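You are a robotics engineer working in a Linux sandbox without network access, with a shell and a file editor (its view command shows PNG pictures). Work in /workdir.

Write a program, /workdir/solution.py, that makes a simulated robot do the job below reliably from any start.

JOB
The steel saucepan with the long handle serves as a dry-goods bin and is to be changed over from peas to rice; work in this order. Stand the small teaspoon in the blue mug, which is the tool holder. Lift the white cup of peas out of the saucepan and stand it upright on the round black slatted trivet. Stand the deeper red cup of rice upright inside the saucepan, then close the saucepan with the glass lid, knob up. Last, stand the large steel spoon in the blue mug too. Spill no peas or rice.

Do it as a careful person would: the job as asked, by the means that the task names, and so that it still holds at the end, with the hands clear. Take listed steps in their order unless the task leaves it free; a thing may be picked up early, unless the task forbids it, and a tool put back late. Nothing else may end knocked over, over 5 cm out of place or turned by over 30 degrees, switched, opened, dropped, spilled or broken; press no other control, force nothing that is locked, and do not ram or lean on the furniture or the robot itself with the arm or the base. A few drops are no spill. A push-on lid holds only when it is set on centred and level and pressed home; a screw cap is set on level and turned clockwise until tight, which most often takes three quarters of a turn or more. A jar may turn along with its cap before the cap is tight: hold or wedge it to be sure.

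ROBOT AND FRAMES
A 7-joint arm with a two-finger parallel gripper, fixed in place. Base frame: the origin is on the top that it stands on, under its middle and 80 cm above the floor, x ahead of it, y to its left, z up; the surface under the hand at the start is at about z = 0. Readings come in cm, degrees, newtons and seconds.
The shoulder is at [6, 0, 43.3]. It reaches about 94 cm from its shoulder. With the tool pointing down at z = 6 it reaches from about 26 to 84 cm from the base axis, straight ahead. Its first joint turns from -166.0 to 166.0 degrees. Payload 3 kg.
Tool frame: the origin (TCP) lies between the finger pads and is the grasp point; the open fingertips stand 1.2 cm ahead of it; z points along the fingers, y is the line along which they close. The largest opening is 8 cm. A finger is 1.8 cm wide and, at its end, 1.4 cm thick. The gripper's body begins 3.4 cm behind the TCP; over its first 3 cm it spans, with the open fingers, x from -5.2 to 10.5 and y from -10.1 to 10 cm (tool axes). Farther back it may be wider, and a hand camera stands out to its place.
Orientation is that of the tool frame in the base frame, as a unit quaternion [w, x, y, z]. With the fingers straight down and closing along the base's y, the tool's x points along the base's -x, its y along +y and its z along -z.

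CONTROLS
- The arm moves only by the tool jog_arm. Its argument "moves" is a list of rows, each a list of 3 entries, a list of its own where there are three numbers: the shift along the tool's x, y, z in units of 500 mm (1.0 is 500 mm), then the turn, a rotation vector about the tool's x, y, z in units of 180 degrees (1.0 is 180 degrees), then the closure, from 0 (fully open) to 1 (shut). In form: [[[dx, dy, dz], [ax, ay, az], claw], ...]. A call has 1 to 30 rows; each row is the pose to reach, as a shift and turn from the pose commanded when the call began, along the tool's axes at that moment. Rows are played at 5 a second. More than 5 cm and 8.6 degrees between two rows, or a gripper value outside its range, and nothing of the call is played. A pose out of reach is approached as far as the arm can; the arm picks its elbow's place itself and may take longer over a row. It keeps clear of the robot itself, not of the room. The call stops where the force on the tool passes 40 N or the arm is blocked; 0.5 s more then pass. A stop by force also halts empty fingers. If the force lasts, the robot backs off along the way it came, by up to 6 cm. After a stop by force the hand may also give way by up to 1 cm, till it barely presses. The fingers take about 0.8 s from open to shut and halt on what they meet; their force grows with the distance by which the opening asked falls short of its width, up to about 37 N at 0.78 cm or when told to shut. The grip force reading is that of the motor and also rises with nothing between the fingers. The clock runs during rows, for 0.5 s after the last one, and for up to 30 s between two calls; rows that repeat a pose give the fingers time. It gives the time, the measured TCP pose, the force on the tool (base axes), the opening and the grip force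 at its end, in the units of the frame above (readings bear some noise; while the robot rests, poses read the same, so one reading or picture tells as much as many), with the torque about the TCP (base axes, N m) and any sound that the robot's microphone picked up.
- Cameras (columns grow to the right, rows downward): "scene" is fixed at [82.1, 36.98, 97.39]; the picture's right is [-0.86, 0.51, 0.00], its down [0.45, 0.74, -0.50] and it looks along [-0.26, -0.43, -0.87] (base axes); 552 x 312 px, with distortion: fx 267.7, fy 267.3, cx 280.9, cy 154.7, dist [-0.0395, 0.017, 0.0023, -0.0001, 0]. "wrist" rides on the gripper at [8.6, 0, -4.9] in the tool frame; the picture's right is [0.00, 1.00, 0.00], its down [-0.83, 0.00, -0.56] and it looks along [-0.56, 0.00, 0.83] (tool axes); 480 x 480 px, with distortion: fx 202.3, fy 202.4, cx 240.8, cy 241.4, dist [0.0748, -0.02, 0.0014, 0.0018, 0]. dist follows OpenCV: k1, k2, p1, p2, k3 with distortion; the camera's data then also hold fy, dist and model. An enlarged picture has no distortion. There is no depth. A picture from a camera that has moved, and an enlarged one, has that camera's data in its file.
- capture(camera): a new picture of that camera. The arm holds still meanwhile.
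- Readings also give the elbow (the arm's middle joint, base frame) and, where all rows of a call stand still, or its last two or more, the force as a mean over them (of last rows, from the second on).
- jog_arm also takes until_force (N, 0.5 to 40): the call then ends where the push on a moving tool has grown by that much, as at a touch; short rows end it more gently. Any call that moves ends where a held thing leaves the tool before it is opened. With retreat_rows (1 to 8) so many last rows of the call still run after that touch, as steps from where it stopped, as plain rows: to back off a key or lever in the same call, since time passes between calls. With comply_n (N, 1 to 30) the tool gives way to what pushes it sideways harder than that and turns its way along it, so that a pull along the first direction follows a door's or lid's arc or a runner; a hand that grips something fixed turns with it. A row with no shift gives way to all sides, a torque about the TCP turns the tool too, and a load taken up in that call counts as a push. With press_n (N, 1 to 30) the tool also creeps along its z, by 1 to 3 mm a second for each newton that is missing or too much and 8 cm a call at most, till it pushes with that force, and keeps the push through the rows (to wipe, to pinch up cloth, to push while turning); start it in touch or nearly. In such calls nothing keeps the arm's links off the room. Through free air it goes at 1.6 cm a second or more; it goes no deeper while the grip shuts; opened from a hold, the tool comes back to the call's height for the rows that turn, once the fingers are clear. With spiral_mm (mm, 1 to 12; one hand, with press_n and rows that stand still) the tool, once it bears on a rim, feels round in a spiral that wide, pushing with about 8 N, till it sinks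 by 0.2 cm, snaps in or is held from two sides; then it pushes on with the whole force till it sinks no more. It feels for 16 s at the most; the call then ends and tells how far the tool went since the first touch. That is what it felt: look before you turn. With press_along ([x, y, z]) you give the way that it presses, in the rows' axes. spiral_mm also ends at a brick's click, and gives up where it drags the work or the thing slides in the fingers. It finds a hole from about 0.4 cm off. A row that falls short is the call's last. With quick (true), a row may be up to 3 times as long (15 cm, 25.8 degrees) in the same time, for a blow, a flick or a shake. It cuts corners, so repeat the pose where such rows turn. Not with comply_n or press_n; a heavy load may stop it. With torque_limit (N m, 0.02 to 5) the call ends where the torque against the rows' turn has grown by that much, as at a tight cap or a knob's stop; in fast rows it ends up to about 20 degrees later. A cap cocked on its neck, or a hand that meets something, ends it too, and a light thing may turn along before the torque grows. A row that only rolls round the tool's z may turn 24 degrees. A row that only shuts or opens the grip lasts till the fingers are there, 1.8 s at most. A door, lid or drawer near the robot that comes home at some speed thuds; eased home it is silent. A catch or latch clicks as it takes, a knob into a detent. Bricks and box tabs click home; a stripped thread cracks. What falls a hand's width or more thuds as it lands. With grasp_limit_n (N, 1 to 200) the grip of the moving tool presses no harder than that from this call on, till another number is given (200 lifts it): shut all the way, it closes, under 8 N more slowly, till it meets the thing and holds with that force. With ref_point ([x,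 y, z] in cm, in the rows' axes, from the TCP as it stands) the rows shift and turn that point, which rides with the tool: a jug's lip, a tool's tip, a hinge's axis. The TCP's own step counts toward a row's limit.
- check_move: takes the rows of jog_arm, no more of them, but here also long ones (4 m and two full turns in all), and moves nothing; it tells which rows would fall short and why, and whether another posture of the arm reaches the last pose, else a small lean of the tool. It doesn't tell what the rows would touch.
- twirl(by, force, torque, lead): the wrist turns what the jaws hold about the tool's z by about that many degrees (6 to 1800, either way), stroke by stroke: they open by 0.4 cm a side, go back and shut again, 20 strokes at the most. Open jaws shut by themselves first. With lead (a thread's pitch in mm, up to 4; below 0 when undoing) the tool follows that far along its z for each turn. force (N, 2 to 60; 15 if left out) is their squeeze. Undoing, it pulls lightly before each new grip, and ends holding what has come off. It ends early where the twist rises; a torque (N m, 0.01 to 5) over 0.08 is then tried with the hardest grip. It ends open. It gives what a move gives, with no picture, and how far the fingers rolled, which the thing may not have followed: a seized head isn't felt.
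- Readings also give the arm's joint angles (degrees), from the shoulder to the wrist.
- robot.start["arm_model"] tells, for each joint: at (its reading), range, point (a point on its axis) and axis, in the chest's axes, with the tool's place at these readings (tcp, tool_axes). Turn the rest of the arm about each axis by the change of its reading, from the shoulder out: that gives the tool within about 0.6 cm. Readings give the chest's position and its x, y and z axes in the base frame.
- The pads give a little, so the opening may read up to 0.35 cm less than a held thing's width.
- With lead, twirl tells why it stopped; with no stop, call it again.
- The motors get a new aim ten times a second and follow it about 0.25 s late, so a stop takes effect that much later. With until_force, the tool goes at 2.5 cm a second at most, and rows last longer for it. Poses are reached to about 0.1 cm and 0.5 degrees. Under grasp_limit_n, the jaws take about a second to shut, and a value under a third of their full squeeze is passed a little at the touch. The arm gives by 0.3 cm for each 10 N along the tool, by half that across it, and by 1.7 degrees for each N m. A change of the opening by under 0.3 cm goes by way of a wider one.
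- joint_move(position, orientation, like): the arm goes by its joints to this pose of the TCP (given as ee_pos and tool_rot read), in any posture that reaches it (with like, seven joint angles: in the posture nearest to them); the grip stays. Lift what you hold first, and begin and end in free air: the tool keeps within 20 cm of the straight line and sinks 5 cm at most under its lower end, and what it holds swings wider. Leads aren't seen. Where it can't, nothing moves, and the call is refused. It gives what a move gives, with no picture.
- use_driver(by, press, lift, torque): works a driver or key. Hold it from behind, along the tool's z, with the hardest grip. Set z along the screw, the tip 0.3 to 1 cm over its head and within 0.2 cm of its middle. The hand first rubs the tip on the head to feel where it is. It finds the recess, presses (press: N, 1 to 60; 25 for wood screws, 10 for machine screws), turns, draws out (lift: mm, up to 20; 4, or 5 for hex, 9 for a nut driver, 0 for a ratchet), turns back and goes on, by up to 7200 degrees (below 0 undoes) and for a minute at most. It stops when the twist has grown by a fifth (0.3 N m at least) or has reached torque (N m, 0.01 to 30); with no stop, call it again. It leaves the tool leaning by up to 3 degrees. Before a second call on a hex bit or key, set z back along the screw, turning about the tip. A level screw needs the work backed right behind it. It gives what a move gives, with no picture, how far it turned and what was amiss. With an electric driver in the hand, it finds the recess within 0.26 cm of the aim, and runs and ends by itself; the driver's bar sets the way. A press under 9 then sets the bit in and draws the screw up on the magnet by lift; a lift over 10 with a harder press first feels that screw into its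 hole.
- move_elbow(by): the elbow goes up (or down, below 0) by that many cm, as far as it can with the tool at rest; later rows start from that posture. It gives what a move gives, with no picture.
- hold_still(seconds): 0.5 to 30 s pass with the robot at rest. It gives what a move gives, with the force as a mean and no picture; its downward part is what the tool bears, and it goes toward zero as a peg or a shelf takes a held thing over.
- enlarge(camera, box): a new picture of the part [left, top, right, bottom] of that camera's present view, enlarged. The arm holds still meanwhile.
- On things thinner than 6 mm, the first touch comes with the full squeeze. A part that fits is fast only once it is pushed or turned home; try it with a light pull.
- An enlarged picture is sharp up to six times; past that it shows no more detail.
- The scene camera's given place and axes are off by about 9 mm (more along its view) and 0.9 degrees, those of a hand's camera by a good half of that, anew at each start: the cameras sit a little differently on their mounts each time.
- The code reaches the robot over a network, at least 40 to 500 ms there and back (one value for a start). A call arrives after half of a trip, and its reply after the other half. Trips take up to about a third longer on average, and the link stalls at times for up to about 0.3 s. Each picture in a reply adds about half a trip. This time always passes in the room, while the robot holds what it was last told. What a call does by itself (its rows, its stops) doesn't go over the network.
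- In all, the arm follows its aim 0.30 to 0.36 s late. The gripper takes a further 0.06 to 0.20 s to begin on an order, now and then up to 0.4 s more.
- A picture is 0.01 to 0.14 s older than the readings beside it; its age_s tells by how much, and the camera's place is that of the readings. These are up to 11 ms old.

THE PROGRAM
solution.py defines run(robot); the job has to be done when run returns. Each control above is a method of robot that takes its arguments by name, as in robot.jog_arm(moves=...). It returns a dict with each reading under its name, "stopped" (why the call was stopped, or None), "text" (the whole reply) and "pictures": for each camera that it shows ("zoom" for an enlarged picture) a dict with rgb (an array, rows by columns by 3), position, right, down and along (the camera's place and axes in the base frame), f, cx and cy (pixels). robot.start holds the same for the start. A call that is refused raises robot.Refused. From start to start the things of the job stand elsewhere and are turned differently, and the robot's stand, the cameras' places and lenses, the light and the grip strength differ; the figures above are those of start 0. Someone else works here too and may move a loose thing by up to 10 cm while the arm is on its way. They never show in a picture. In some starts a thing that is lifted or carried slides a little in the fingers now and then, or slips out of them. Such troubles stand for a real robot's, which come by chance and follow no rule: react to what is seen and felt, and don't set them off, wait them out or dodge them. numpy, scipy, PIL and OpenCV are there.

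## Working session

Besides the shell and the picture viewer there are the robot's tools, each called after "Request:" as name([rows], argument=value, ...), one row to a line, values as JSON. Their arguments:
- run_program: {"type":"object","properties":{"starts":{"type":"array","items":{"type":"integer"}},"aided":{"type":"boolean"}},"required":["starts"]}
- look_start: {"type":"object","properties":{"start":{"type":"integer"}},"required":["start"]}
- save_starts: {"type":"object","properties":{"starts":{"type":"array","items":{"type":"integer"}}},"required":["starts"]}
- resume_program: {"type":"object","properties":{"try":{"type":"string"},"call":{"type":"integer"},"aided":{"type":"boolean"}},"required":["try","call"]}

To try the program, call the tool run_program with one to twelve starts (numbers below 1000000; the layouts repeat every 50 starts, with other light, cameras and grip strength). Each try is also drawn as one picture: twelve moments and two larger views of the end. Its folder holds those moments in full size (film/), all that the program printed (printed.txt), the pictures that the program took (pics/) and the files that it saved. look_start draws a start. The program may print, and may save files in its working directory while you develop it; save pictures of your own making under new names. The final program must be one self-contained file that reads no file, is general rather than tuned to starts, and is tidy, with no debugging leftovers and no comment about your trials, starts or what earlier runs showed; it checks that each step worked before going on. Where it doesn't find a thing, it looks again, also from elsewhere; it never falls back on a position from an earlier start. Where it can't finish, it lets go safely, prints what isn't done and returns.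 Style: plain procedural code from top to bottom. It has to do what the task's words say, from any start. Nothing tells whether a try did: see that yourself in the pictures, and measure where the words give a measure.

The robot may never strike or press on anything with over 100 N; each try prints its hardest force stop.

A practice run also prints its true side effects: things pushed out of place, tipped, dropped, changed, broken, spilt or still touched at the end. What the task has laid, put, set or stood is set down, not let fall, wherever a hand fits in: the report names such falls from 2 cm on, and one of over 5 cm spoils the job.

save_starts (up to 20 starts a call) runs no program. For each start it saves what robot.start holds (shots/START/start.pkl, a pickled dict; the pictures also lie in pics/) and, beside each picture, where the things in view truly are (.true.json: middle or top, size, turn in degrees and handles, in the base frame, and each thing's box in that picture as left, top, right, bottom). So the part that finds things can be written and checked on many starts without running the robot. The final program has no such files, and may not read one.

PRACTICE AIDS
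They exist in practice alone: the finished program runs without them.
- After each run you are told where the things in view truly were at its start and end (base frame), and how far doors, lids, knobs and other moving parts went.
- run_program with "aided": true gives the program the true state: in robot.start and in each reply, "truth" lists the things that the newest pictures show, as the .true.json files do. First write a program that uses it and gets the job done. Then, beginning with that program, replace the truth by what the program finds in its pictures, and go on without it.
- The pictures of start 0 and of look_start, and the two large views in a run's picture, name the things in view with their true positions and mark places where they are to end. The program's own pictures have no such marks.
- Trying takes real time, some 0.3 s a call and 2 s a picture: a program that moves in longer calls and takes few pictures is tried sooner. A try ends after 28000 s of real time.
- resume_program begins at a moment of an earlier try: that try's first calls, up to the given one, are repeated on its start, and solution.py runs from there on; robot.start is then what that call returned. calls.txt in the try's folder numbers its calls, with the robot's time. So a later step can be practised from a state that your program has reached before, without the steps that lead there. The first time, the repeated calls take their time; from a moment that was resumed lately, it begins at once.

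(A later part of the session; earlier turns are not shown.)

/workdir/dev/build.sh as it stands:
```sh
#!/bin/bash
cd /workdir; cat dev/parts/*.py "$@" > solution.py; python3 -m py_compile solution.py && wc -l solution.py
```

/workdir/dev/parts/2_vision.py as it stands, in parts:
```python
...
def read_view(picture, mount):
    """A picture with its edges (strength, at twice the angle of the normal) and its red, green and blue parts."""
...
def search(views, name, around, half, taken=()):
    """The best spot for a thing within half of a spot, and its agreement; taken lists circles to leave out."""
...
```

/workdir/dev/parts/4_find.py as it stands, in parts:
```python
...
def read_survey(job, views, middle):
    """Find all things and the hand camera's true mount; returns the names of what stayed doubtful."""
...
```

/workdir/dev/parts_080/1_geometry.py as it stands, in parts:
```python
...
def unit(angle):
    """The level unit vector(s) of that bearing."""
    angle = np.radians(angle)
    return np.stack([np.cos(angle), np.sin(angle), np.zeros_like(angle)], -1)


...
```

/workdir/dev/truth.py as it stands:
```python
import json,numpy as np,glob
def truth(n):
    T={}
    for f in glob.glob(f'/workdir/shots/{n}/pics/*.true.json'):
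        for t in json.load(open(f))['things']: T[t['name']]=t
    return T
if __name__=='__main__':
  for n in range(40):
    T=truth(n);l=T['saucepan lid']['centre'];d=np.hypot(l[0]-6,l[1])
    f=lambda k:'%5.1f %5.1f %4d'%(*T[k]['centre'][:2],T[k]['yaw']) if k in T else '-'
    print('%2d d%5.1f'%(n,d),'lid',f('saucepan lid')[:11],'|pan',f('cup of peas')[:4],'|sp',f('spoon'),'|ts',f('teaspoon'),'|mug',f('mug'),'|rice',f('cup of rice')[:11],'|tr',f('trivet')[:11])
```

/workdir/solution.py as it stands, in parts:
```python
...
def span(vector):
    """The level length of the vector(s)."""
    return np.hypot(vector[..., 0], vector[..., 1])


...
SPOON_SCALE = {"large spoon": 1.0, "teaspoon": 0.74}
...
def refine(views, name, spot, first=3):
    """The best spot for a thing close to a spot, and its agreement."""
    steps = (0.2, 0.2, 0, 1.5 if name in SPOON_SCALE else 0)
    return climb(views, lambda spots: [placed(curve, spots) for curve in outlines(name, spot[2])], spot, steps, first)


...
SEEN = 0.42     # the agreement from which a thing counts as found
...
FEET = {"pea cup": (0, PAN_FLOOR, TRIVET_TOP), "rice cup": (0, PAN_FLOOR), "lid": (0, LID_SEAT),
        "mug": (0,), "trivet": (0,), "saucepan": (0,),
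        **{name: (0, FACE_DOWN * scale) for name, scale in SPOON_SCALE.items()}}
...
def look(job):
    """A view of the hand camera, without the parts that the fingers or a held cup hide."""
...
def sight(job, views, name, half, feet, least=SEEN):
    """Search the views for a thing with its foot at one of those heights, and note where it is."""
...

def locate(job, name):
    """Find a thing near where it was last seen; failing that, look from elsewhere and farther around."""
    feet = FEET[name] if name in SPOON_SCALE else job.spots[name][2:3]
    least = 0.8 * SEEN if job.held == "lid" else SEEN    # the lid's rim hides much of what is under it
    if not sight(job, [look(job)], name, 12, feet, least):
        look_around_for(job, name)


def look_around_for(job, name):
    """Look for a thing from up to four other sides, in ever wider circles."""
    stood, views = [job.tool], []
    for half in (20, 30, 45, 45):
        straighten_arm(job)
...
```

Request:
run_program(starts=[126,127,128,129,130,131,132,133,134,135], aided=false)

```text
start 126: the program ran to its end; ended at 874 s after 425 calls; force stops 0; side effects: none; picture: runs/083_start126/film.png
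truly, at the start (base frame, cm): teaspoon middle [50.7, 8.1, 0.7], turned 10.0 degrees; mug middle [71.3, -22.6, 4.8], turned 91.0 degrees; cup of peas middle [57.0, -19.0, 4.3], turned 180.0 degrees; trivet middle [25.9, 3.4, 0.9], turned -23.0 degrees; cup of rice middle [39.3, -23.2, 4.3], turned -23.0 degrees; saucepan middle [57.0, -27.3, 4.9], turned -90.0 degrees; saucepan lid middle [91.7, -1.3, 2.9], turned 6.0 degrees; spoon middle [72.2, 2.4, 0.9], turned 74.0 degrees; aluminium pot middle [15.0, -41.5, 18.4], turned -180.0 degrees; quail egg middle [16.8, -45.9, 20.0], turned 25.0 degrees; left burner knob middle [15.0, -18.9, 5.1], turned to 0.0 degrees (shut 0.0, open 160.0); quail egg middle [14.6, -44.5, 19.0], turned -111.0 degrees; skimmer middle [6.3, -38.5, 24.2], turned 149.0 degrees; quail egg middle [12.9, -46.3, 20.3], turned -171.0 degrees; pan support middle [13.7, -41.5, 11.0], turned 180.0 degrees
truly, at the end (base frame, cm): teaspoon middle [68.7, -23.4, 7.5], turned -21.0 degrees; mug middle [71.3, -22.6, 4.8], turned 91.0 degrees; cup of peas middle [26.5, 3.2, 5.6], turned 103.0 degrees; trivet middle [25.9, 3.4, 0.9], turned -22.0 degrees; cup of rice middle [56.9, -19.0, 4.8], turned -7.0 degrees; saucepan middle [57.0, -27.3, 4.9], turned -90.0 degrees; saucepan lid middle [57.0, -18.9, 12.0], turned 12.0 degrees; spoon middle [68.9, -23.7, 9.7], turned -20.0 degrees; mortar middle [75.0, -38.0, 4.3], turned 180.0 degrees; garlic bulb middle [88.0, -21.0, 4.4], turned -160.0 degrees; steel bowl middle [65.0, -52.0, 4.3], turned 180.0 degrees; carrot middle [98.0, -31.0, 3.4], turned -172.0 degrees; peeled quail egg middle [88.8, -43.3, 1.7], turned 0.0 degrees; wooden board middle [98.0, -25.0, 0.9], turned -178.0 degrees; peeled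 quail egg middle [88.8, -46.7, 1.7], turned -17.0 degrees; peeled quail egg middle [93.2, -43.3, 1.7], turned -162.0 degrees
truly, parts that move: left burner knob turns from 0 (shut) to 160 (open) degrees: 0 at the start, 0 to 0 on the way, 0 at the end
Trouble: the lid has moved.

start 127: the program ran to its end; ended at 1442 s after 730 calls; force stops 0; side effects: none; picture: runs/083_start127/film.png
truly, at the start (base frame, cm): teaspoon middle [86.8, 5.8, 0.7], turned 171.0 degrees; mug middle [93.5, -19.2, 4.8], turned 3.0 degrees; cup of peas middle [77.0, -19.0, 4.3], turned 180.0 degrees; trivet middle [38.7, 2.1, 0.9], turned 62.0 degrees; cup of rice middle [62.1, -14.4, 4.3], turned 0.0 degrees; saucepan middle [77.0, -27.4, 4.9], turned -90.0 degrees; saucepan lid middle [116.6, 3.2, 2.9], turned 62.0 degrees; spoon middle [79.7, -0.1, 0.9], turned 180.0 degrees; left burner knob middle [35.0, -19.0, 5.1], turned to 0.0 degrees (shut 0.0, open 160.0)
truly, at the end (base frame, cm): teaspoon middle [89.0, -18.6, 7.5], turned -13.0 degrees; mug middle [93.5, -19.2, 4.8], turned 3.0 degrees; cup of peas middle [38.7, 2.0, 5.6], turned -60.0 degrees; trivet middle [38.7, 2.1, 0.9], turned 62.0 degrees; cup of rice middle [77.2, -19.0, 4.8], turned -151.0 degrees; saucepan middle [77.0, -27.4, 4.9], turned -90.0 degrees; saucepan lid middle [77.1, -19.1, 12.0], turned 82.0 degrees; spoon middle [89.3, -18.7, 9.7], turned -12.0 degrees; mortar middle [95.0, -38.0, 4.3], turned 180.0 degrees; garlic bulb middle [108.0, -21.0, 4.4], turned -160.0 degrees; carrot middle [118.0, -31.0, 3.4], turned -172.0 degrees; wooden board middle [118.0, -25.0, 0.9], turned -178.0 degrees; steel bowl middle [85.0, -52.0, 4.3], turned 180.0 degrees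; peeled quail egg middle [108.8, -43.4, 1.7], turned 0.0 degrees; peeled quail egg middle [108.8, -46.8, 1.7], turned -17.0 degrees; peeled quail egg middle [113.2, -43.3, 1.7], turned -162.0 degrees
truly, parts that move: left burner knob turns from 0 (shut) to 160 (open) degrees: 0 at the start, 0 to 0 on the way, 0 at the end; right burner knob turns from 0 (shut) to 160 (open) degrees: 0 at the start, 0 to 0 on the way, 0 at the end; right pot cupboard door turns from 0 (shut) to 108 (open) degrees: 0 at the start, 0 to 0 on the way, 0 at the end
Trouble: the large spoon has moved.

start 128: the program ran to its end; ended at 1578 s after 882 calls; force stops 0; side effects: none; picture: runs/083_start128/film.png
truly, at the start (base frame, cm): teaspoon middle [89.0, 3.0, 0.7], turned 180.0 degrees; mug middle [91.5, -10.7, 4.8], turned 85.0 degrees; cup of peas middle [77.0, -19.0, 4.3], turned 180.0 degrees; trivet middle [42.8, -7.1, 0.9], turned 7.0 degrees; cup of rice middle [61.1, -30.8, 4.3], turned -167.0 degrees; saucepan middle [77.0, -27.4, 4.9], turned -90.0 degrees; saucepan lid middle [116.2, 1.8, 2.9], turned 3.0 degrees; spoon middle [79.7, -0.1, 0.9], turned 180.0 degrees
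truly, at the end (base frame, cm): teaspoon middle [88.6, -12.0, 7.5], turned -10.0 degrees; mug middle [91.5, -10.7, 4.8], turned 85.0 degrees; cup of peas middle [42.8, -7.1, 5.6], turned -180.0 degrees; trivet middle [42.8, -7.1, 0.9], turned 7.0 degrees; cup of rice middle [76.8, -19.1, 4.8], turned -152.0 degrees; saucepan middle [77.0, -27.4, 4.9], turned -90.0 degrees; saucepan lid middle [77.1, -18.8, 12.0], turned -33.0 degrees; spoon middle [89.0, -12.0, 9.7], turned -8.0 degrees; garlic bulb middle [108.0, -21.0, 4.4], turned -160.0 degrees; mortar middle [95.0, -38.0, 4.3], turned 180.0 degrees; carrot middle [118.0, -31.0, 3.4], turned -172.0 degrees; wooden board middle [118.0, -25.0, 0.9], turned -178.0 degrees
truly, parts that move: left burner knob turns from 0 (shut) to 160 (open) degrees: 0 at the start, 0 to 0 on the way, 0 at the end; right pot cupboard door turns from 0 (shut) to 108 (open) degrees: 0 at the start, 0 to 0 on the way, 0 at the end; top counter unit drawer slides from 0 (shut) to 475 (open) mm: 0 at the start, 0 to 0 on the way, 0 at the end; left pot cupboard door turns from 0 (shut) to 108 (open) degrees: 0 at the start, 0 to 0 on the way, 0 at the end
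Trouble: the fingers have lost the teaspoon.
Trouble: the large spoon has moved.

start 129: the program ran to its end; ended at 445 s after 242 calls; force stops 0; side effects: none; picture: runs/083_start129/film.png
truly, at the start (base frame, cm): teaspoon middle [75.2, 4.6, 0.7], turned 91.0 degrees; mug middle [74.8, -16.1, 4.8], turned 87.0 degrees; cup of peas middle [57.0, -19.0, 4.3], turned 180.0 degrees; trivet middle [32.4, 5.1, 0.9], turned 146.0 degrees; cup of rice middle [41.0, -13.0, 4.3], turned 180.0 degrees; saucepan middle [57.0, -27.3, 4.9], turned -90.0 degrees; saucepan lid middle [95.6, 1.2, 2.9], turned -152.0 degrees; spoon middle [56.3, 5.1, 0.9], turned -98.0 degrees
truly, at the end (base frame, cm): teaspoon middle [73.1, -15.7, 7.4], turned -60.0 degrees; mug middle [74.8, -16.1, 4.8], turned 87.0 degrees; cup of peas middle [32.6, 5.1, 5.6], turned 150.0 degrees; trivet middle [32.4, 5.1, 0.9], turned 146.0 degrees; cup of rice middle [57.0, -18.9, 4.8], turned 180.0 degrees; saucepan middle [57.0, -27.3, 4.9], turned -90.0 degrees; saucepan lid middle [56.7, -19.1, 12.0], turned -151.0 degrees; spoon middle [71.9, -17.0, 9.4], turned -20.0 degrees; garlic bulb middle [88.0, -21.0, 4.4], turned -160.0 degrees; mortar middle [75.0, -38.0, 4.3], turned 180.0 degrees; carrot middle [98.0, -31.0, 3.4], turned -172.0 degrees; wooden board middle [98.0, -25.0, 0.9], turned -178.0 degrees; peeled quail egg middle [88.8, -43.3, 1.7], turned 0.0 degrees; steel bowl middle [65.0, -52.0, 4.3], turned 180.0 degrees; peeled quail egg middle [93.2, -43.3, 1.7], turned -162.0 degrees; peeled quail egg middle [88.8, -46.8, 1.7], turned -17.0 degrees
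truly, parts that move: left burner knob turns from 0 (shut) to 160 (open) degrees: 0 at the start, 0 to 0 on the way, 0 at the end; right pot cupboard door turns from 0 (shut) to 108 (open) degrees: 0 at the start, 0 to 0 on the way, 0 at the end
Trouble: something is in the hand's way.

start 130: the program ran to its end; ended at 389 s after 221 calls; force stops 0; side effects: none; picture: runs/083_start130/film.png
truly, at the start (base frame, cm): teaspoon middle [75.0, 4.3, 0.7], turned -30.0 degrees; mug middle [62.9, -22.8, 4.8], turned -180.0 degrees; cup of peas middle [47.0, -19.0, 4.3], turned 180.0 degrees; trivet middle [25.4, 4.5, 0.9], turned -180.0 degrees; cup of rice middle [29.7, -18.1, 4.3], turned -137.0 degrees; saucepan middle [47.0, -27.3, 4.9], turned -90.0 degrees; saucepan lid middle [92.7, 0.6, 2.9], turned -91.0 degrees; spoon middle [53.3, -4.4, 0.9], turned -15.0 degrees
truly, at the end (base frame, cm): teaspoon middle [62.1, -21.8, 7.5], turned -19.0 degrees; mug middle [62.9, -22.8, 4.8], turned -180.0 degrees; cup of peas middle [26.3, 4.3, 5.6], turned 105.0 degrees; trivet middle [25.4, 4.5, 0.9], turned -180.0 degrees; cup of rice middle [47.2, -19.2, 4.8], turned -122.0 degrees; saucepan middle [47.0, -27.3, 4.9], turned -90.0 degrees; saucepan lid middle [46.9, -19.1, 12.0], turned -105.0 degrees; spoon middle [62.4, -21.1, 9.3], turned -37.0 degrees; garlic bulb middle [78.0, -21.0, 4.4], turned -160.0 degrees; mortar middle [65.0, -38.0, 4.3], turned 180.0 degrees; carrot middle [88.0, -31.0, 3.4], turned -172.0 degrees; wooden board middle [88.0, -25.0, 0.9], turned -178.0 degrees; peeled quail egg middle [78.8, -43.3, 1.7], turned 0.0 degrees; steel bowl middle [55.0, -52.0, 4.3], turned 180.0 degrees; peeled quail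 egg middle [78.8, -46.7, 1.7], turned -17.0 degrees; peeled quail egg middle [83.2, -43.3, 1.7], turned -162.0 degrees
truly, parts that move: left burner knob turns from 0 (shut) to 160 (open) degrees: 0 at the start, 0 to 0 on the way, 0 at the end

start 131: the program ran to its end; ended at 1353 s after 676 calls; force stops 1, the hardest at 40 N; side effects: none; picture: runs/083_start131/film.png
truly, at the start (base frame, cm): teaspoon middle [79.0, 3.0, 0.7], turned 180.0 degrees; mug middle [85.0, -22.8, 4.8], turned -90.0 degrees; cup of peas middle [67.0, -19.0, 4.3], turned 180.0 degrees; trivet middle [33.0, 1.5, 0.9], turned -75.0 degrees; cup of rice middle [49.4, -16.9, 4.3], turned 85.0 degrees; saucepan middle [67.0, -27.4, 4.9], turned -90.0 degrees; saucepan lid middle [113.5, 4.3, 2.9], turned -136.0 degrees; spoon middle [68.1, -3.6, 0.9], turned 7.0 degrees; quail egg middle [29.7, -42.7, 18.5], turned -31.0 degrees; quail egg middle [26.8, -45.9, 20.0], turned 25.0 degrees; quail egg middle [28.9, -46.0, 18.0], turned -51.0 degrees; quail egg middle [27.2, -40.8, 18.1], turned -32.0 degrees; quail egg middle [24.6, -44.6, 19.0], turned -111.0 degrees; quail egg middle [27.0, -43.7, 17.5], turned -151.0 degrees; quail egg middle [22.8, -46.3, 20.3], turned -171.0 degrees; aluminium pot middle [25.0, -41.5, 18.4], turned 180.0 degrees
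truly, at the end (base frame, cm): teaspoon middle [82.3, -20.3, 7.4], turned -15.0 degrees; mug middle [85.0, -22.8, 4.8], turned -90.0 degrees; cup of peas middle [33.0, 1.5, 5.6], turned 134.0 degrees; trivet middle [33.0, 1.5, 0.9], turned -75.0 degrees; cup of rice middle [66.9, -18.8, 4.8], turned 84.0 degrees; saucepan middle [67.0, -27.4, 4.9], turned -90.0 degrees; saucepan lid middle [66.9, -19.3, 12.0], turned -74.0 degrees; spoon middle [82.6, -20.4, 9.7], turned -15.0 degrees; garlic bulb middle [98.0, -21.0, 4.4], turned -160.0 degrees; mortar middle [85.0, -38.0, 4.3], turned 180.0 degrees; carrot middle [108.0, -31.0, 3.4], turned -172.0 degrees; wooden board middle [108.0, -25.0, 0.9], turned -178.0 degrees; peeled quail egg middle [98.8, -43.3, 1.7], turned 0.0 degrees; steel bowl middle [75.0, -52.0, 4.3], turned 180.0 degrees; peeled quail egg middle [98.8, -46.8, 1.7], turned -17.0 degrees; peeled quail egg middle [103.2, -43.3, 1.7], turned -162.0 degrees
truly, parts that move: left burner knob turns from 0 (shut) to 160 (open) degrees: 0 at the start, 0 to 0 on the way, 0 at the end; left pot cupboard door turns from 0 (shut) to 108 (open) degrees: 0 at the start, 0 to 0 on the way, 0 at the end; right pot cupboard door turns from 0 (shut) to 108 (open) degrees: 0 at the start, 0 to 0 on the way, 0 at the end; top counter unit drawer slides from 0 (shut) to 475 (open) mm: 0 at the start, 0 to 0 on the way, 0 at the end

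start 132: the program ran to its end; ended at 1103 s after 584 calls; force stops 0; side effects: none; picture: runs/083_start132/film.png
truly, at the start (base frame, cm): teaspoon middle [82.1, 3.3, 0.7], turned 1.0 degrees; mug middle [74.2, -16.2, 4.8], turned -109.0 degrees; cup of peas middle [57.0, -19.0, 4.3], turned 180.0 degrees; trivet middle [36.0, 4.1, 0.9], turned -176.0 degrees; cup of rice middle [40.5, -16.2, 4.3], turned 18.0 degrees; saucepan middle [57.0, -27.3, 4.9], turned -90.0 degrees; saucepan lid middle [109.9, 5.2, 2.9], turned -85.0 degrees; spoon middle [53.6, 4.6, 0.9], turned -89.0 degrees; quail egg middle [19.7, -42.7, 18.5], turned -31.0 degrees; quail egg middle [17.2, -40.8, 18.1], turned -32.0 degrees; aluminium pot middle [15.0, -41.5, 18.4], turned 180.0 degrees; left burner knob middle [15.0, -18.9, 5.1], turned to 0.0 degrees (shut 0.0, open 160.0); quail egg middle [18.9, -46.0, 18.0], turned -51.0 degrees
truly, at the end (base frame, cm): teaspoon middle [71.9, -14.1, 7.5], turned -12.0 degrees; mug middle [74.2, -16.2, 4.8], turned -109.0 degrees; cup of peas middle [36.1, 4.1, 5.6], turned -179.0 degrees; trivet middle [36.0, 4.1, 0.9], turned -176.0 degrees; cup of rice middle [56.8, -19.1, 4.8], turned 33.0 degrees; saucepan middle [57.0, -27.3, 4.9], turned -90.0 degrees; saucepan lid middle [57.3, -19.1, 12.0], turned -66.0 degrees; spoon middle [72.6, -14.1, 9.6], turned -12.0 degrees; garlic bulb middle [88.0, -21.0, 4.4], turned -160.0 degrees; mortar middle [75.0, -38.0, 4.3], turned 180.0 degrees; carrot middle [98.0, -31.0, 3.4], turned -172.0 degrees; wooden board middle [98.0, -25.0, 0.9], turned -178.0 degrees; peeled quail egg middle [88.8, -43.3, 1.7], turned 0.0 degrees; onion middle [108.0, -20.0, 5.7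], turned 180.0 degrees
truly, parts that move: left burner knob turns from 0 (shut) to 160 (open) degrees: 0 at the start, 0 to 0 on the way, 0 at the end; left pot cupboard door turns from 0 (shut) to 108 (open) degrees: 0 at the start, 0 to 0 on the way, 0 at the end; right pot cupboard door turns from 0 (shut) to 108 (open) degrees: 0 at the start, 0 to 0 on the way, 0 at the end
Trouble: the fingers have lost the lid.

start 133: the program ran to its end; ended at 1554 s after 723 calls; force stops 0; side effects: none; picture: runs/083_start133/film.png
truly, at the start (base frame, cm): teaspoon middle [63.2, 3.4, 0.7], turned 7.0 degrees; mug middle [79.0, -19.8, 4.8], turned -71.0 degrees; cup of peas middle [62.0, -19.0, 4.3], turned 180.0 degrees; trivet middle [30.6, 3.9, 0.9], turned 79.0 degrees; cup of rice middle [46.0, -13.0, 4.3], turned 180.0 degrees; saucepan middle [62.0, -27.3, 4.9], turned -90.0 degrees; saucepan lid middle [113.4, 2.0, 2.9], turned -151.0 degrees; spoon middle [68.1, -5.3, 0.9], turned 2.0 degrees
truly, at the end (base frame, cm): teaspoon middle [75.7, -18.0, 7.4], turned 7.0 degrees; mug middle [79.0, -19.8, 4.8], turned -71.0 degrees; trivet middle [30.6, 3.9, 0.9], turned 79.0 degrees; cup of rice middle [62.2, -18.9, 4.8], turned 45.0 degrees; saucepan middle [62.0, -27.3, 4.9], turned -90.0 degrees; saucepan lid middle [61.2, -18.6, 12.1], turned -129.0 degrees; spoon middle [75.9, -16.7, 9.5], turned -12.0 degrees; garlic bulb middle [93.0, -21.0, 4.4], turned -160.0 degrees; mortar middle [80.0, -38.0, 4.3], turned 180.0 degrees; carrot middle [103.0, -31.0, 3.4], turned -172.0 degrees; wooden board middle [103.0, -25.0, 0.9], turned -178.0 degrees; peeled quail egg middle [93.8, -43.3, 1.7], turned 0.0 degrees;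 steel bowl middle [70.0, -52.0, 4.3], turned 180.0 degrees; peeled quail egg middle [93.8, -46.8, 1.7], turned -17.0 degrees; peeled quail egg middle [98.2, -43.3, 1.7], turned -162.0 degrees; yellow dish middle [96.0, -45.0, 1.5], turned 180.0 degrees
truly, parts that move: left burner knob turns from 0 (shut) to 160 (open) degrees: 0 at the start, 0 to 0 on the way, 0 at the end
Trouble: the large spoon has moved.
Trouble: the fingers have lost the large spoon.

start 134: the program ran to its end; ended at 389 s after 222 calls; force stops 0; side effects: none; picture: runs/083_start134/film.png
truly, at the start (base frame, cm): teaspoon middle [74.1, 5.2, 0.7], turned 84.0 degrees; mug middle [80.0, -22.8, 4.8], turned -90.0 degrees; cup of peas middle [62.0, -19.0, 4.3], turned 180.0 degrees; trivet middle [26.8, 4.9, 0.9], turned 44.0 degrees; cup of rice middle [45.8, -11.5, 4.3], turned 1.0 degrees; saucepan middle [62.0, -27.3, 4.9], turned -90.0 degrees; saucepan lid middle [96.9, 1.9, 2.9], turned 77.0 degrees; spoon middle [60.8, 5.8, 0.9], turned 95.0 degrees
truly, at the end (base frame, cm): teaspoon middle [77.4, -20.4, 7.3], turned -19.0 degrees; mug middle [80.0, -22.8, 4.8], turned -90.0 degrees; cup of peas middle [26.8, 4.9, 5.6], turned 105.0 degrees; trivet middle [26.8, 4.9, 0.9], turned 44.0 degrees; cup of rice middle [62.1, -19.0, 4.8], turned 0.0 degrees; saucepan middle [62.0, -27.3, 4.9], turned -90.0 degrees; saucepan lid middle [61.7, -19.1, 12.0], turned 76.0 degrees; spoon middle [77.5, -20.3, 9.5], turned -15.0 degrees; garlic bulb middle [93.0, -21.0, 4.4], turned -160.0 degrees; mortar middle [80.0, -38.0, 4.3], turned 180.0 degrees; carrot middle [103.0, -31.0, 3.4], turned -172.0 degrees; wooden board middle [103.0, -25.0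, 0.9], turned -178.0 degrees; peeled quail egg middle [93.8, -43.3, 1.7], turned 0.0 degrees; steel bowl middle [70.0, -52.0, 4.3], turned 180.0 degrees; peeled quail egg middle [93.8, -46.8, 1.7], turned -17.0 degrees; peeled quail egg middle [98.2, -43.3, 1.7], turned -162.0 degrees
truly, parts that move: left burner knob turns from 0 (shut) to 160 (open) degrees: 0 at the start, 0 to 0 on the way, 0 at the end

start 135: the program ran to its end; ended at 418 s after 218 calls; force stops 1, the hardest at 40 N; side effects: none; picture: runs/083_start135/film.png
truly, at the start (base frame, cm): teaspoon middle [57.3, 7.7, 0.7], turned 157.0 degrees; mug middle [74.2, -19.4, 4.8], turned -82.0 degrees; cup of peas middle [57.0, -19.0, 4.3], turned 180.0 degrees; trivet middle [27.0, 4.2, 0.9], turned -119.0 degrees; cup of rice middle [41.2, -20.3, 4.3], turned -78.0 degrees; saucepan middle [57.0, -27.3, 4.9], turned -90.0 degrees; saucepan lid middle [97.9, 0.4, 2.9], turned -115.0 degrees; spoon middle [59.7, -0.1, 0.9], turned 180.0 degrees; left burner knob middle [15.0, -18.9, 5.1], turned to 0.0 degrees (shut 0.0, open 160.0)
truly, at the end (base frame, cm): teaspoon middle [71.2, -17.1, 7.4], turned -15.0 degrees; mug middle [74.2, -19.4, 4.8], turned -82.0 degrees; cup of peas middle [27.1, 4.1, 5.6], turned 44.0 degrees; trivet middle [27.0, 4.2, 0.9], turned -119.0 degrees; cup of rice middle [57.1, -19.1, 4.8], turned -62.0 degrees; saucepan middle [57.0, -27.3, 4.9], turned -90.0 degrees; saucepan lid middle [57.0, -19.1, 12.0], turned -115.0 degrees; spoon middle [71.5, -17.1, 9.6], turned -17.0 degrees; garlic bulb middle [88.0, -21.0, 4.4], turned -160.0 degrees; mortar middle [75.0, -38.0, 4.3], turned 180.0 degrees; carrot middle [98.0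, -31.0, 3.4], turned -172.0 degrees; wooden board middle [98.0, -25.0, 0.9], turned -178.0 degrees; peeled quail egg middle [88.8, -43.3, 1.7], turned 0.0 degrees; steel bowl middle [65.0, -52.0, 4.3], turned 180.0 degrees; peeled quail egg middle [93.2, -43.3, 1.7], turned -162.0 degrees; peeled quail egg middle [88.8, -46.8, 1.7], turned -17.0 degrees
truly, parts that move: left burner knob turns from 0 (shut) to 160 (open) degrees: 0 at the start, 0 to 0 on the way, 0 at the end; right pot cupboard door turns from 0 (shut) to 108 (open) degrees: 0 at the start, 0 to 0 on the way, 0 at the end; top counter unit drawer slides from 0 (shut) to 475 (open) mm: 0 at the start, 0 to 0 on the way, 0 at the end; left pot cupboard door turns from 0 (shut) to 108 (open) degrees: 0 at the start, 0 to 0 on the way, 0 at the end
```

```bash
cd /workdir; cat > dev/t_133.py <<'E'
import sys,glob,json; sys.path.insert(0,'/workdir/dev')
from offline import *
def load(f):
    p=json.load(open(f[:-4]+'.json')); p={k:(np.array(v) if isinstance(v,list) and k!='dist' else v) for k,v in p.items()}
    p['rgb']=cv2.imread(f)[...,::-1].copy(); return p
fs=sorted(glob.glob('/workdir/runs/083_start133/pics/*_wrist.png'))
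job=SimpleNamespace(mount=np.zeros(6),held=None)
read_survey(job,[read_view(load(f),job.mount) for f in fs[2:8]],np.r_[65*unit(np.float64(-6)),0]); print(job.spots['saucepan'].round(2))
ims=[]
for f in fs[-20:]:
    v=read_view(load(f),job.mount); a=search([v],'saucepan',np.r_[62,-19,0,0.],4); b=search([v],'lid',np.r_[62,-19,9.1,0],4)
    print(f[-13:-10],v.place.round(0),a[0][:2].round(2),'%.2f'%a[1],b[0][:2].round(2),'%.2f'%b[1])
E
timeout 300 python3 dev/t_133.py
```

```text
[ 62.01 -19.     0.     0.  ]
647 [69.  3. 13.] [ 57.05 -23.95] 0.00 [ 57.05 -23.95] 0.00
659 [66.  3. 26.] [ 61.92 -19.1 ] 0.47 [ 62.4  -17.28] 0.22
663 [72.  3. 18.] [ 61.88 -19.12] 0.24 [ 62.8 -16.7] 0.13
668 [71.  3.  9.] [ 57.05 -23.95] 0.00 [ 57.05 -23.95] 0.00
675 [77. 11. 18.] [ 59.8 -19.6] 0.11 [ 63.35 -15.92] 0.10
678 [71. 10. 26.] [ 66.63 -14.62] 0.08 [ 62.55 -16.35] 0.01
681 [68. 10. 14.] [ 57.05 -23.95] 0.00 [ 57.05 -23.95] 0.00
693 [65. 11. 26.] [ 64.68 -14.45] 0.04 [ 65.95 -15.33] 0.01
699 [95. -0. 24.] [ 59.55 -16.7 ] 0.00 [ 64.8 -16.2] 0.00
704 [94. -0. 14.] [ 57.05 -23.95] 0.00 [ 57.05 -23.95] 0.00
710 [ 67. -21.  28.] [ 61.48 -18.9 ] 0.29 [ 60.87 -19.28] 0.26
715 [ 66. -21.  25.] [ 61.   -17.83] 0.33 [ 61.63 -18.68] 0.25
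720 [ 65. -20.  36.] [ 60.73 -18.95] 0.58 [ 61.   -18.57] 0.54
725 [83.  6. 17.] [ 62.5  -14.77] 0.10 [ 61.75 -15.3 ] 0.04
730 [83.  6.  8.] [ 57.05 -23.95] 0.00 [ 57.05 -23.95] 0.00
747 [83.  6. 17.] [ 62.7  -14.53] 0.11 [ 62.1  -15.05] 0.04
752 [84.  6.  8.] [ 57.05 -23.95] 0.00 [ 57.05 -23.95] 0.00
774 [ 78. -17.  42.] [ 62.1  -18.72] 0.36 [ 61.22 -18.55] 0.30
781 [ 80. -17.  26.] [ 61.88 -19.05] 0.28 [ 62.2  -18.78] 0.17
785 [ 77. -17.  37.] [ 61.97 -18.88] 0.46 [ 61.05 -18.55] 0.50
```

View /workdir/runs/083_start133/film.png

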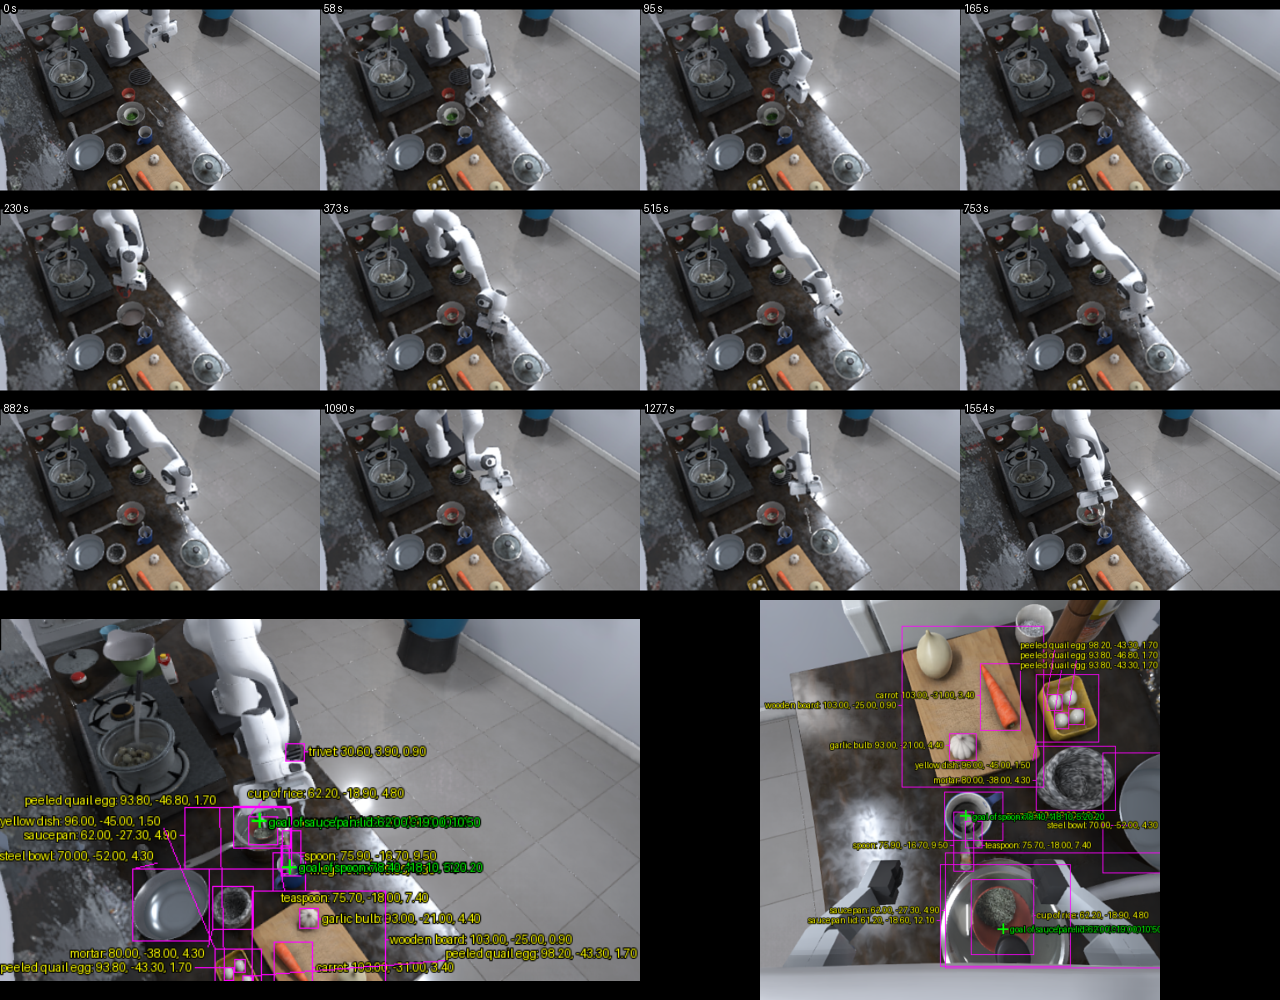

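```bash
cd /workdir; cmp solution.py dev/final_082.py && echo same-as-082; python3 -c "
import cv2,numpy as np
d='runs/083_start133/pics/'
a=[cv2.imread(d+'%d_wrist.png'%n) for n in (710,720)]
z=cv2.resize(cv2.imread(d+'785_wrist.png')[260:460,195:395],(480,480),interpolation=cv2.INTER_CUBIC)
cv2.imwrite('/tmp/a.png',np.hstack(a+[z]))"; python3 - <<'E'
s=open('/workdir/dev/t_133.py').read()
s=s[:s.index("ims=[]")]+'''
for n in (710,715):
    v=read_view(load('/workdir/runs/083_start133/pics/%d_wrist.png'%n),job.mount)
    print(n,search([v],'saucepan',job.spots['saucepan'],12),refine([v],'saucepan',job.spots['saucepan']),refine([v],'saucepan',job.spots['saucepan'],0))
'''
open('/workdir/dev/t_133.py','w').write(s)
E
timeout 200 python3 dev/t_133.py; python3 - <<'E'
import glob,re,numpy as np
# pan sightings while the lid is held, against the sighting before
rows=[]
for d in sorted(glob.glob('/workdir/runs/07[6-9]_start*')):
    L=open(d+'/log.txt').read().split('\n'); lid=False; last=None
    for i,l in enumerate(L):
        m=re.match(r'\d+ \S+ .* w ([\d.]+)',l)
        if m: lid=3.8<float(m.group(1))<4.2; low='lower<' in l
        m=re.search(r"search \('saucepan', (\[.*?\]), ([-\d.]+)",l)
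        if m:
            p=np.array(eval(m.group(1)))[:2]
            if lid and not low and last is not None: rows.append((round(float(np.linalg.norm(p-last)),2),float(m.group(2)),d[14:]))
            elif not lid and not low and float(m.group(2))>.42: last=p
print(len(rows),sorted(rows)[-12:])
E
```

```text
same-as-082
[ 62.01 -19.     0.     0.  ]
710 (array([ 61.4829084 , -18.90197688,   0.        ,   0.        ]), np.float64(0.2940555810331843)) (array([ 61.9069084 , -19.00197688,   0.        ,   0.        ]), np.float64(0.31730932105251264)) (array([ 61.9069084 , -19.00197688,   0.        ,   0.        ]), np.float64(0.31730932105251264))
715 (array([ 61.0069084 , -17.82797688,   0.        ,   0.        ]), np.float64(0.33436797122845807)) (array([ 62.0569084 , -18.67597688,   0.        ,   0.        ]), np.float64(0.2536436489445232)) (array([ 62.0569084 , -18.80197688,   0.        ,   0.        ]), np.float64(0.2505655733019958))
38 [(0.22, 0.5, '078_start109'), (0.22, 0.5, '078_start115'), (0.22, 0.57, '077_start107'), (0.23, 0.38, '079_start123'), (0.23, 0.51, '077_start101'), (0.24, 0.45, '078_start87'), (0.25, 0.42, '078_start113'), (0.25, 0.48, '076_start74'), (0.25, 0.51, '076_start88'), (0.25, 0.51, '077_start78'), (0.27, 0.51, '079_start124'), (0.67, 0.35, '078_start116')]
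```

View /tmp/a.png

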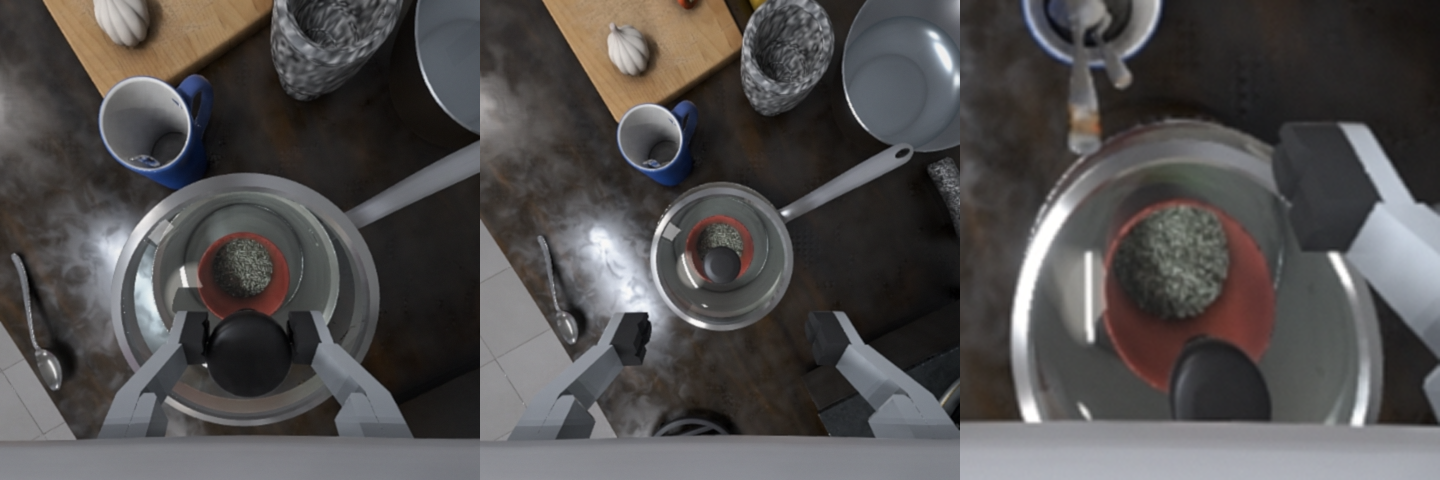

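```bash
cd /workdir; grep -l "does not sit squarely on the saucepan" runs/*/printed.txt | tail -5; cp -r dev/parts dev/parts_082; python3 - <<'E'
import sys; sys.path.insert(0,'dev'); from ed import *
fn(F,'locate','''def locate(job, name):
    """Find a thing near where it was last seen; failing that, look from elsewhere and farther around.

    A held lid hides much of what is under it, so a look through it only tells whether the thing has moved.
    """
    before, through_lid = job.spots[name], job.held == "lid"
    feet = FEET[name] if name in SPOON_SCALE else before[2:3]
    if not sight(job, [look(job)], name, 12, feet, 0.8 * SEEN if through_lid else SEEN):
        look_around_for(job, name)
    elif through_lid and span(job.spots[name] - before) < 1:
        job.spots[name] = before
''')
E
diff -r dev/parts_082 dev/parts; python3 - <<'E'
import glob,re,numpy as np
# error of the pan's last sighting before the lid is taken, and of the sighting through the lid
a=[];b=[]
for d in sorted(glob.glob('/workdir/runs/07[1-9]_start*')):
    try: L=open(d+'/log.txt').read().split('\n')
    except: continue
    lid=low=False; last=true=None
    for l in L:
        m=re.search(r' saucepan\((\[.*?\]),([-\d.]+),',l)
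        if m: y=np.radians(float(m.group(2))); true=np.array(eval(m.group(1)))[:2]-8.35*np.array([np.cos(y),np.sin(y)])
        m=re.match(r'\d+ \S+ .* w ([\d.]+)',l)
        if m: lid=3.8<float(m.group(1))<4.2; low='lower<' in l
        m=re.search(r"search \('saucepan', (\[.*?\]), ([-\d.]+)",l)
        if m and not low:
            p=np.array(eval(m.group(1)))[:2]
            if lid and last is not None and float(m.group(2))>.336: a.append(np.linalg.norm(last-true)); b.append(np.linalg.norm(p-true)); break
            elif not lid and float(m.group(2))>.42: last=p
print(len(a),'earlier',np.percentile(a,[50,90,100]).round(2),'through lid',np.percentile(b,[50,90,100]).round(2))
E
dev/build.sh; awk 'length>120{print FILENAME": "FNR}' solution.py; cp solution.py dev/final_084.py
```

```text
runs/078_start116/printed.txt
diff -r dev/parts_082/4_find.py dev/parts/4_find.py
140,143c140,146
<     """Find a thing near where it was last seen; failing that, look from elsewhere and farther around."""
<     feet = FEET[name] if name in SPOON_SCALE else job.spots[name][2:3]
<     least = 0.8 * SEEN if job.held == "lid" else SEEN    # the lid's rim hides much of what is under it
<     if not sight(job, [look(job)], name, 12, feet, least):
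---
>     """Find a thing near where it was last seen; failing that, look from elsewhere and farther around.
> 
>     A held lid hides much of what is under it, so a look through it only tells whether the thing has moved.
>     """
>     before, through_lid = job.spots[name], job.held == "lid"
>     feet = FEET[name] if name in SPOON_SCALE else before[2:3]
>     if not sight(job, [look(job)], name, 12, feet, 0.8 * SEEN if through_lid else SEEN):
144a148,149
>     elif through_lid and span(job.spots[name] - before) < 1:
>         job.spots[name] = before
77 earlier [0.11 0.17 0.21] through lid [0.17 0.31 0.66]
1462 solution.py
```

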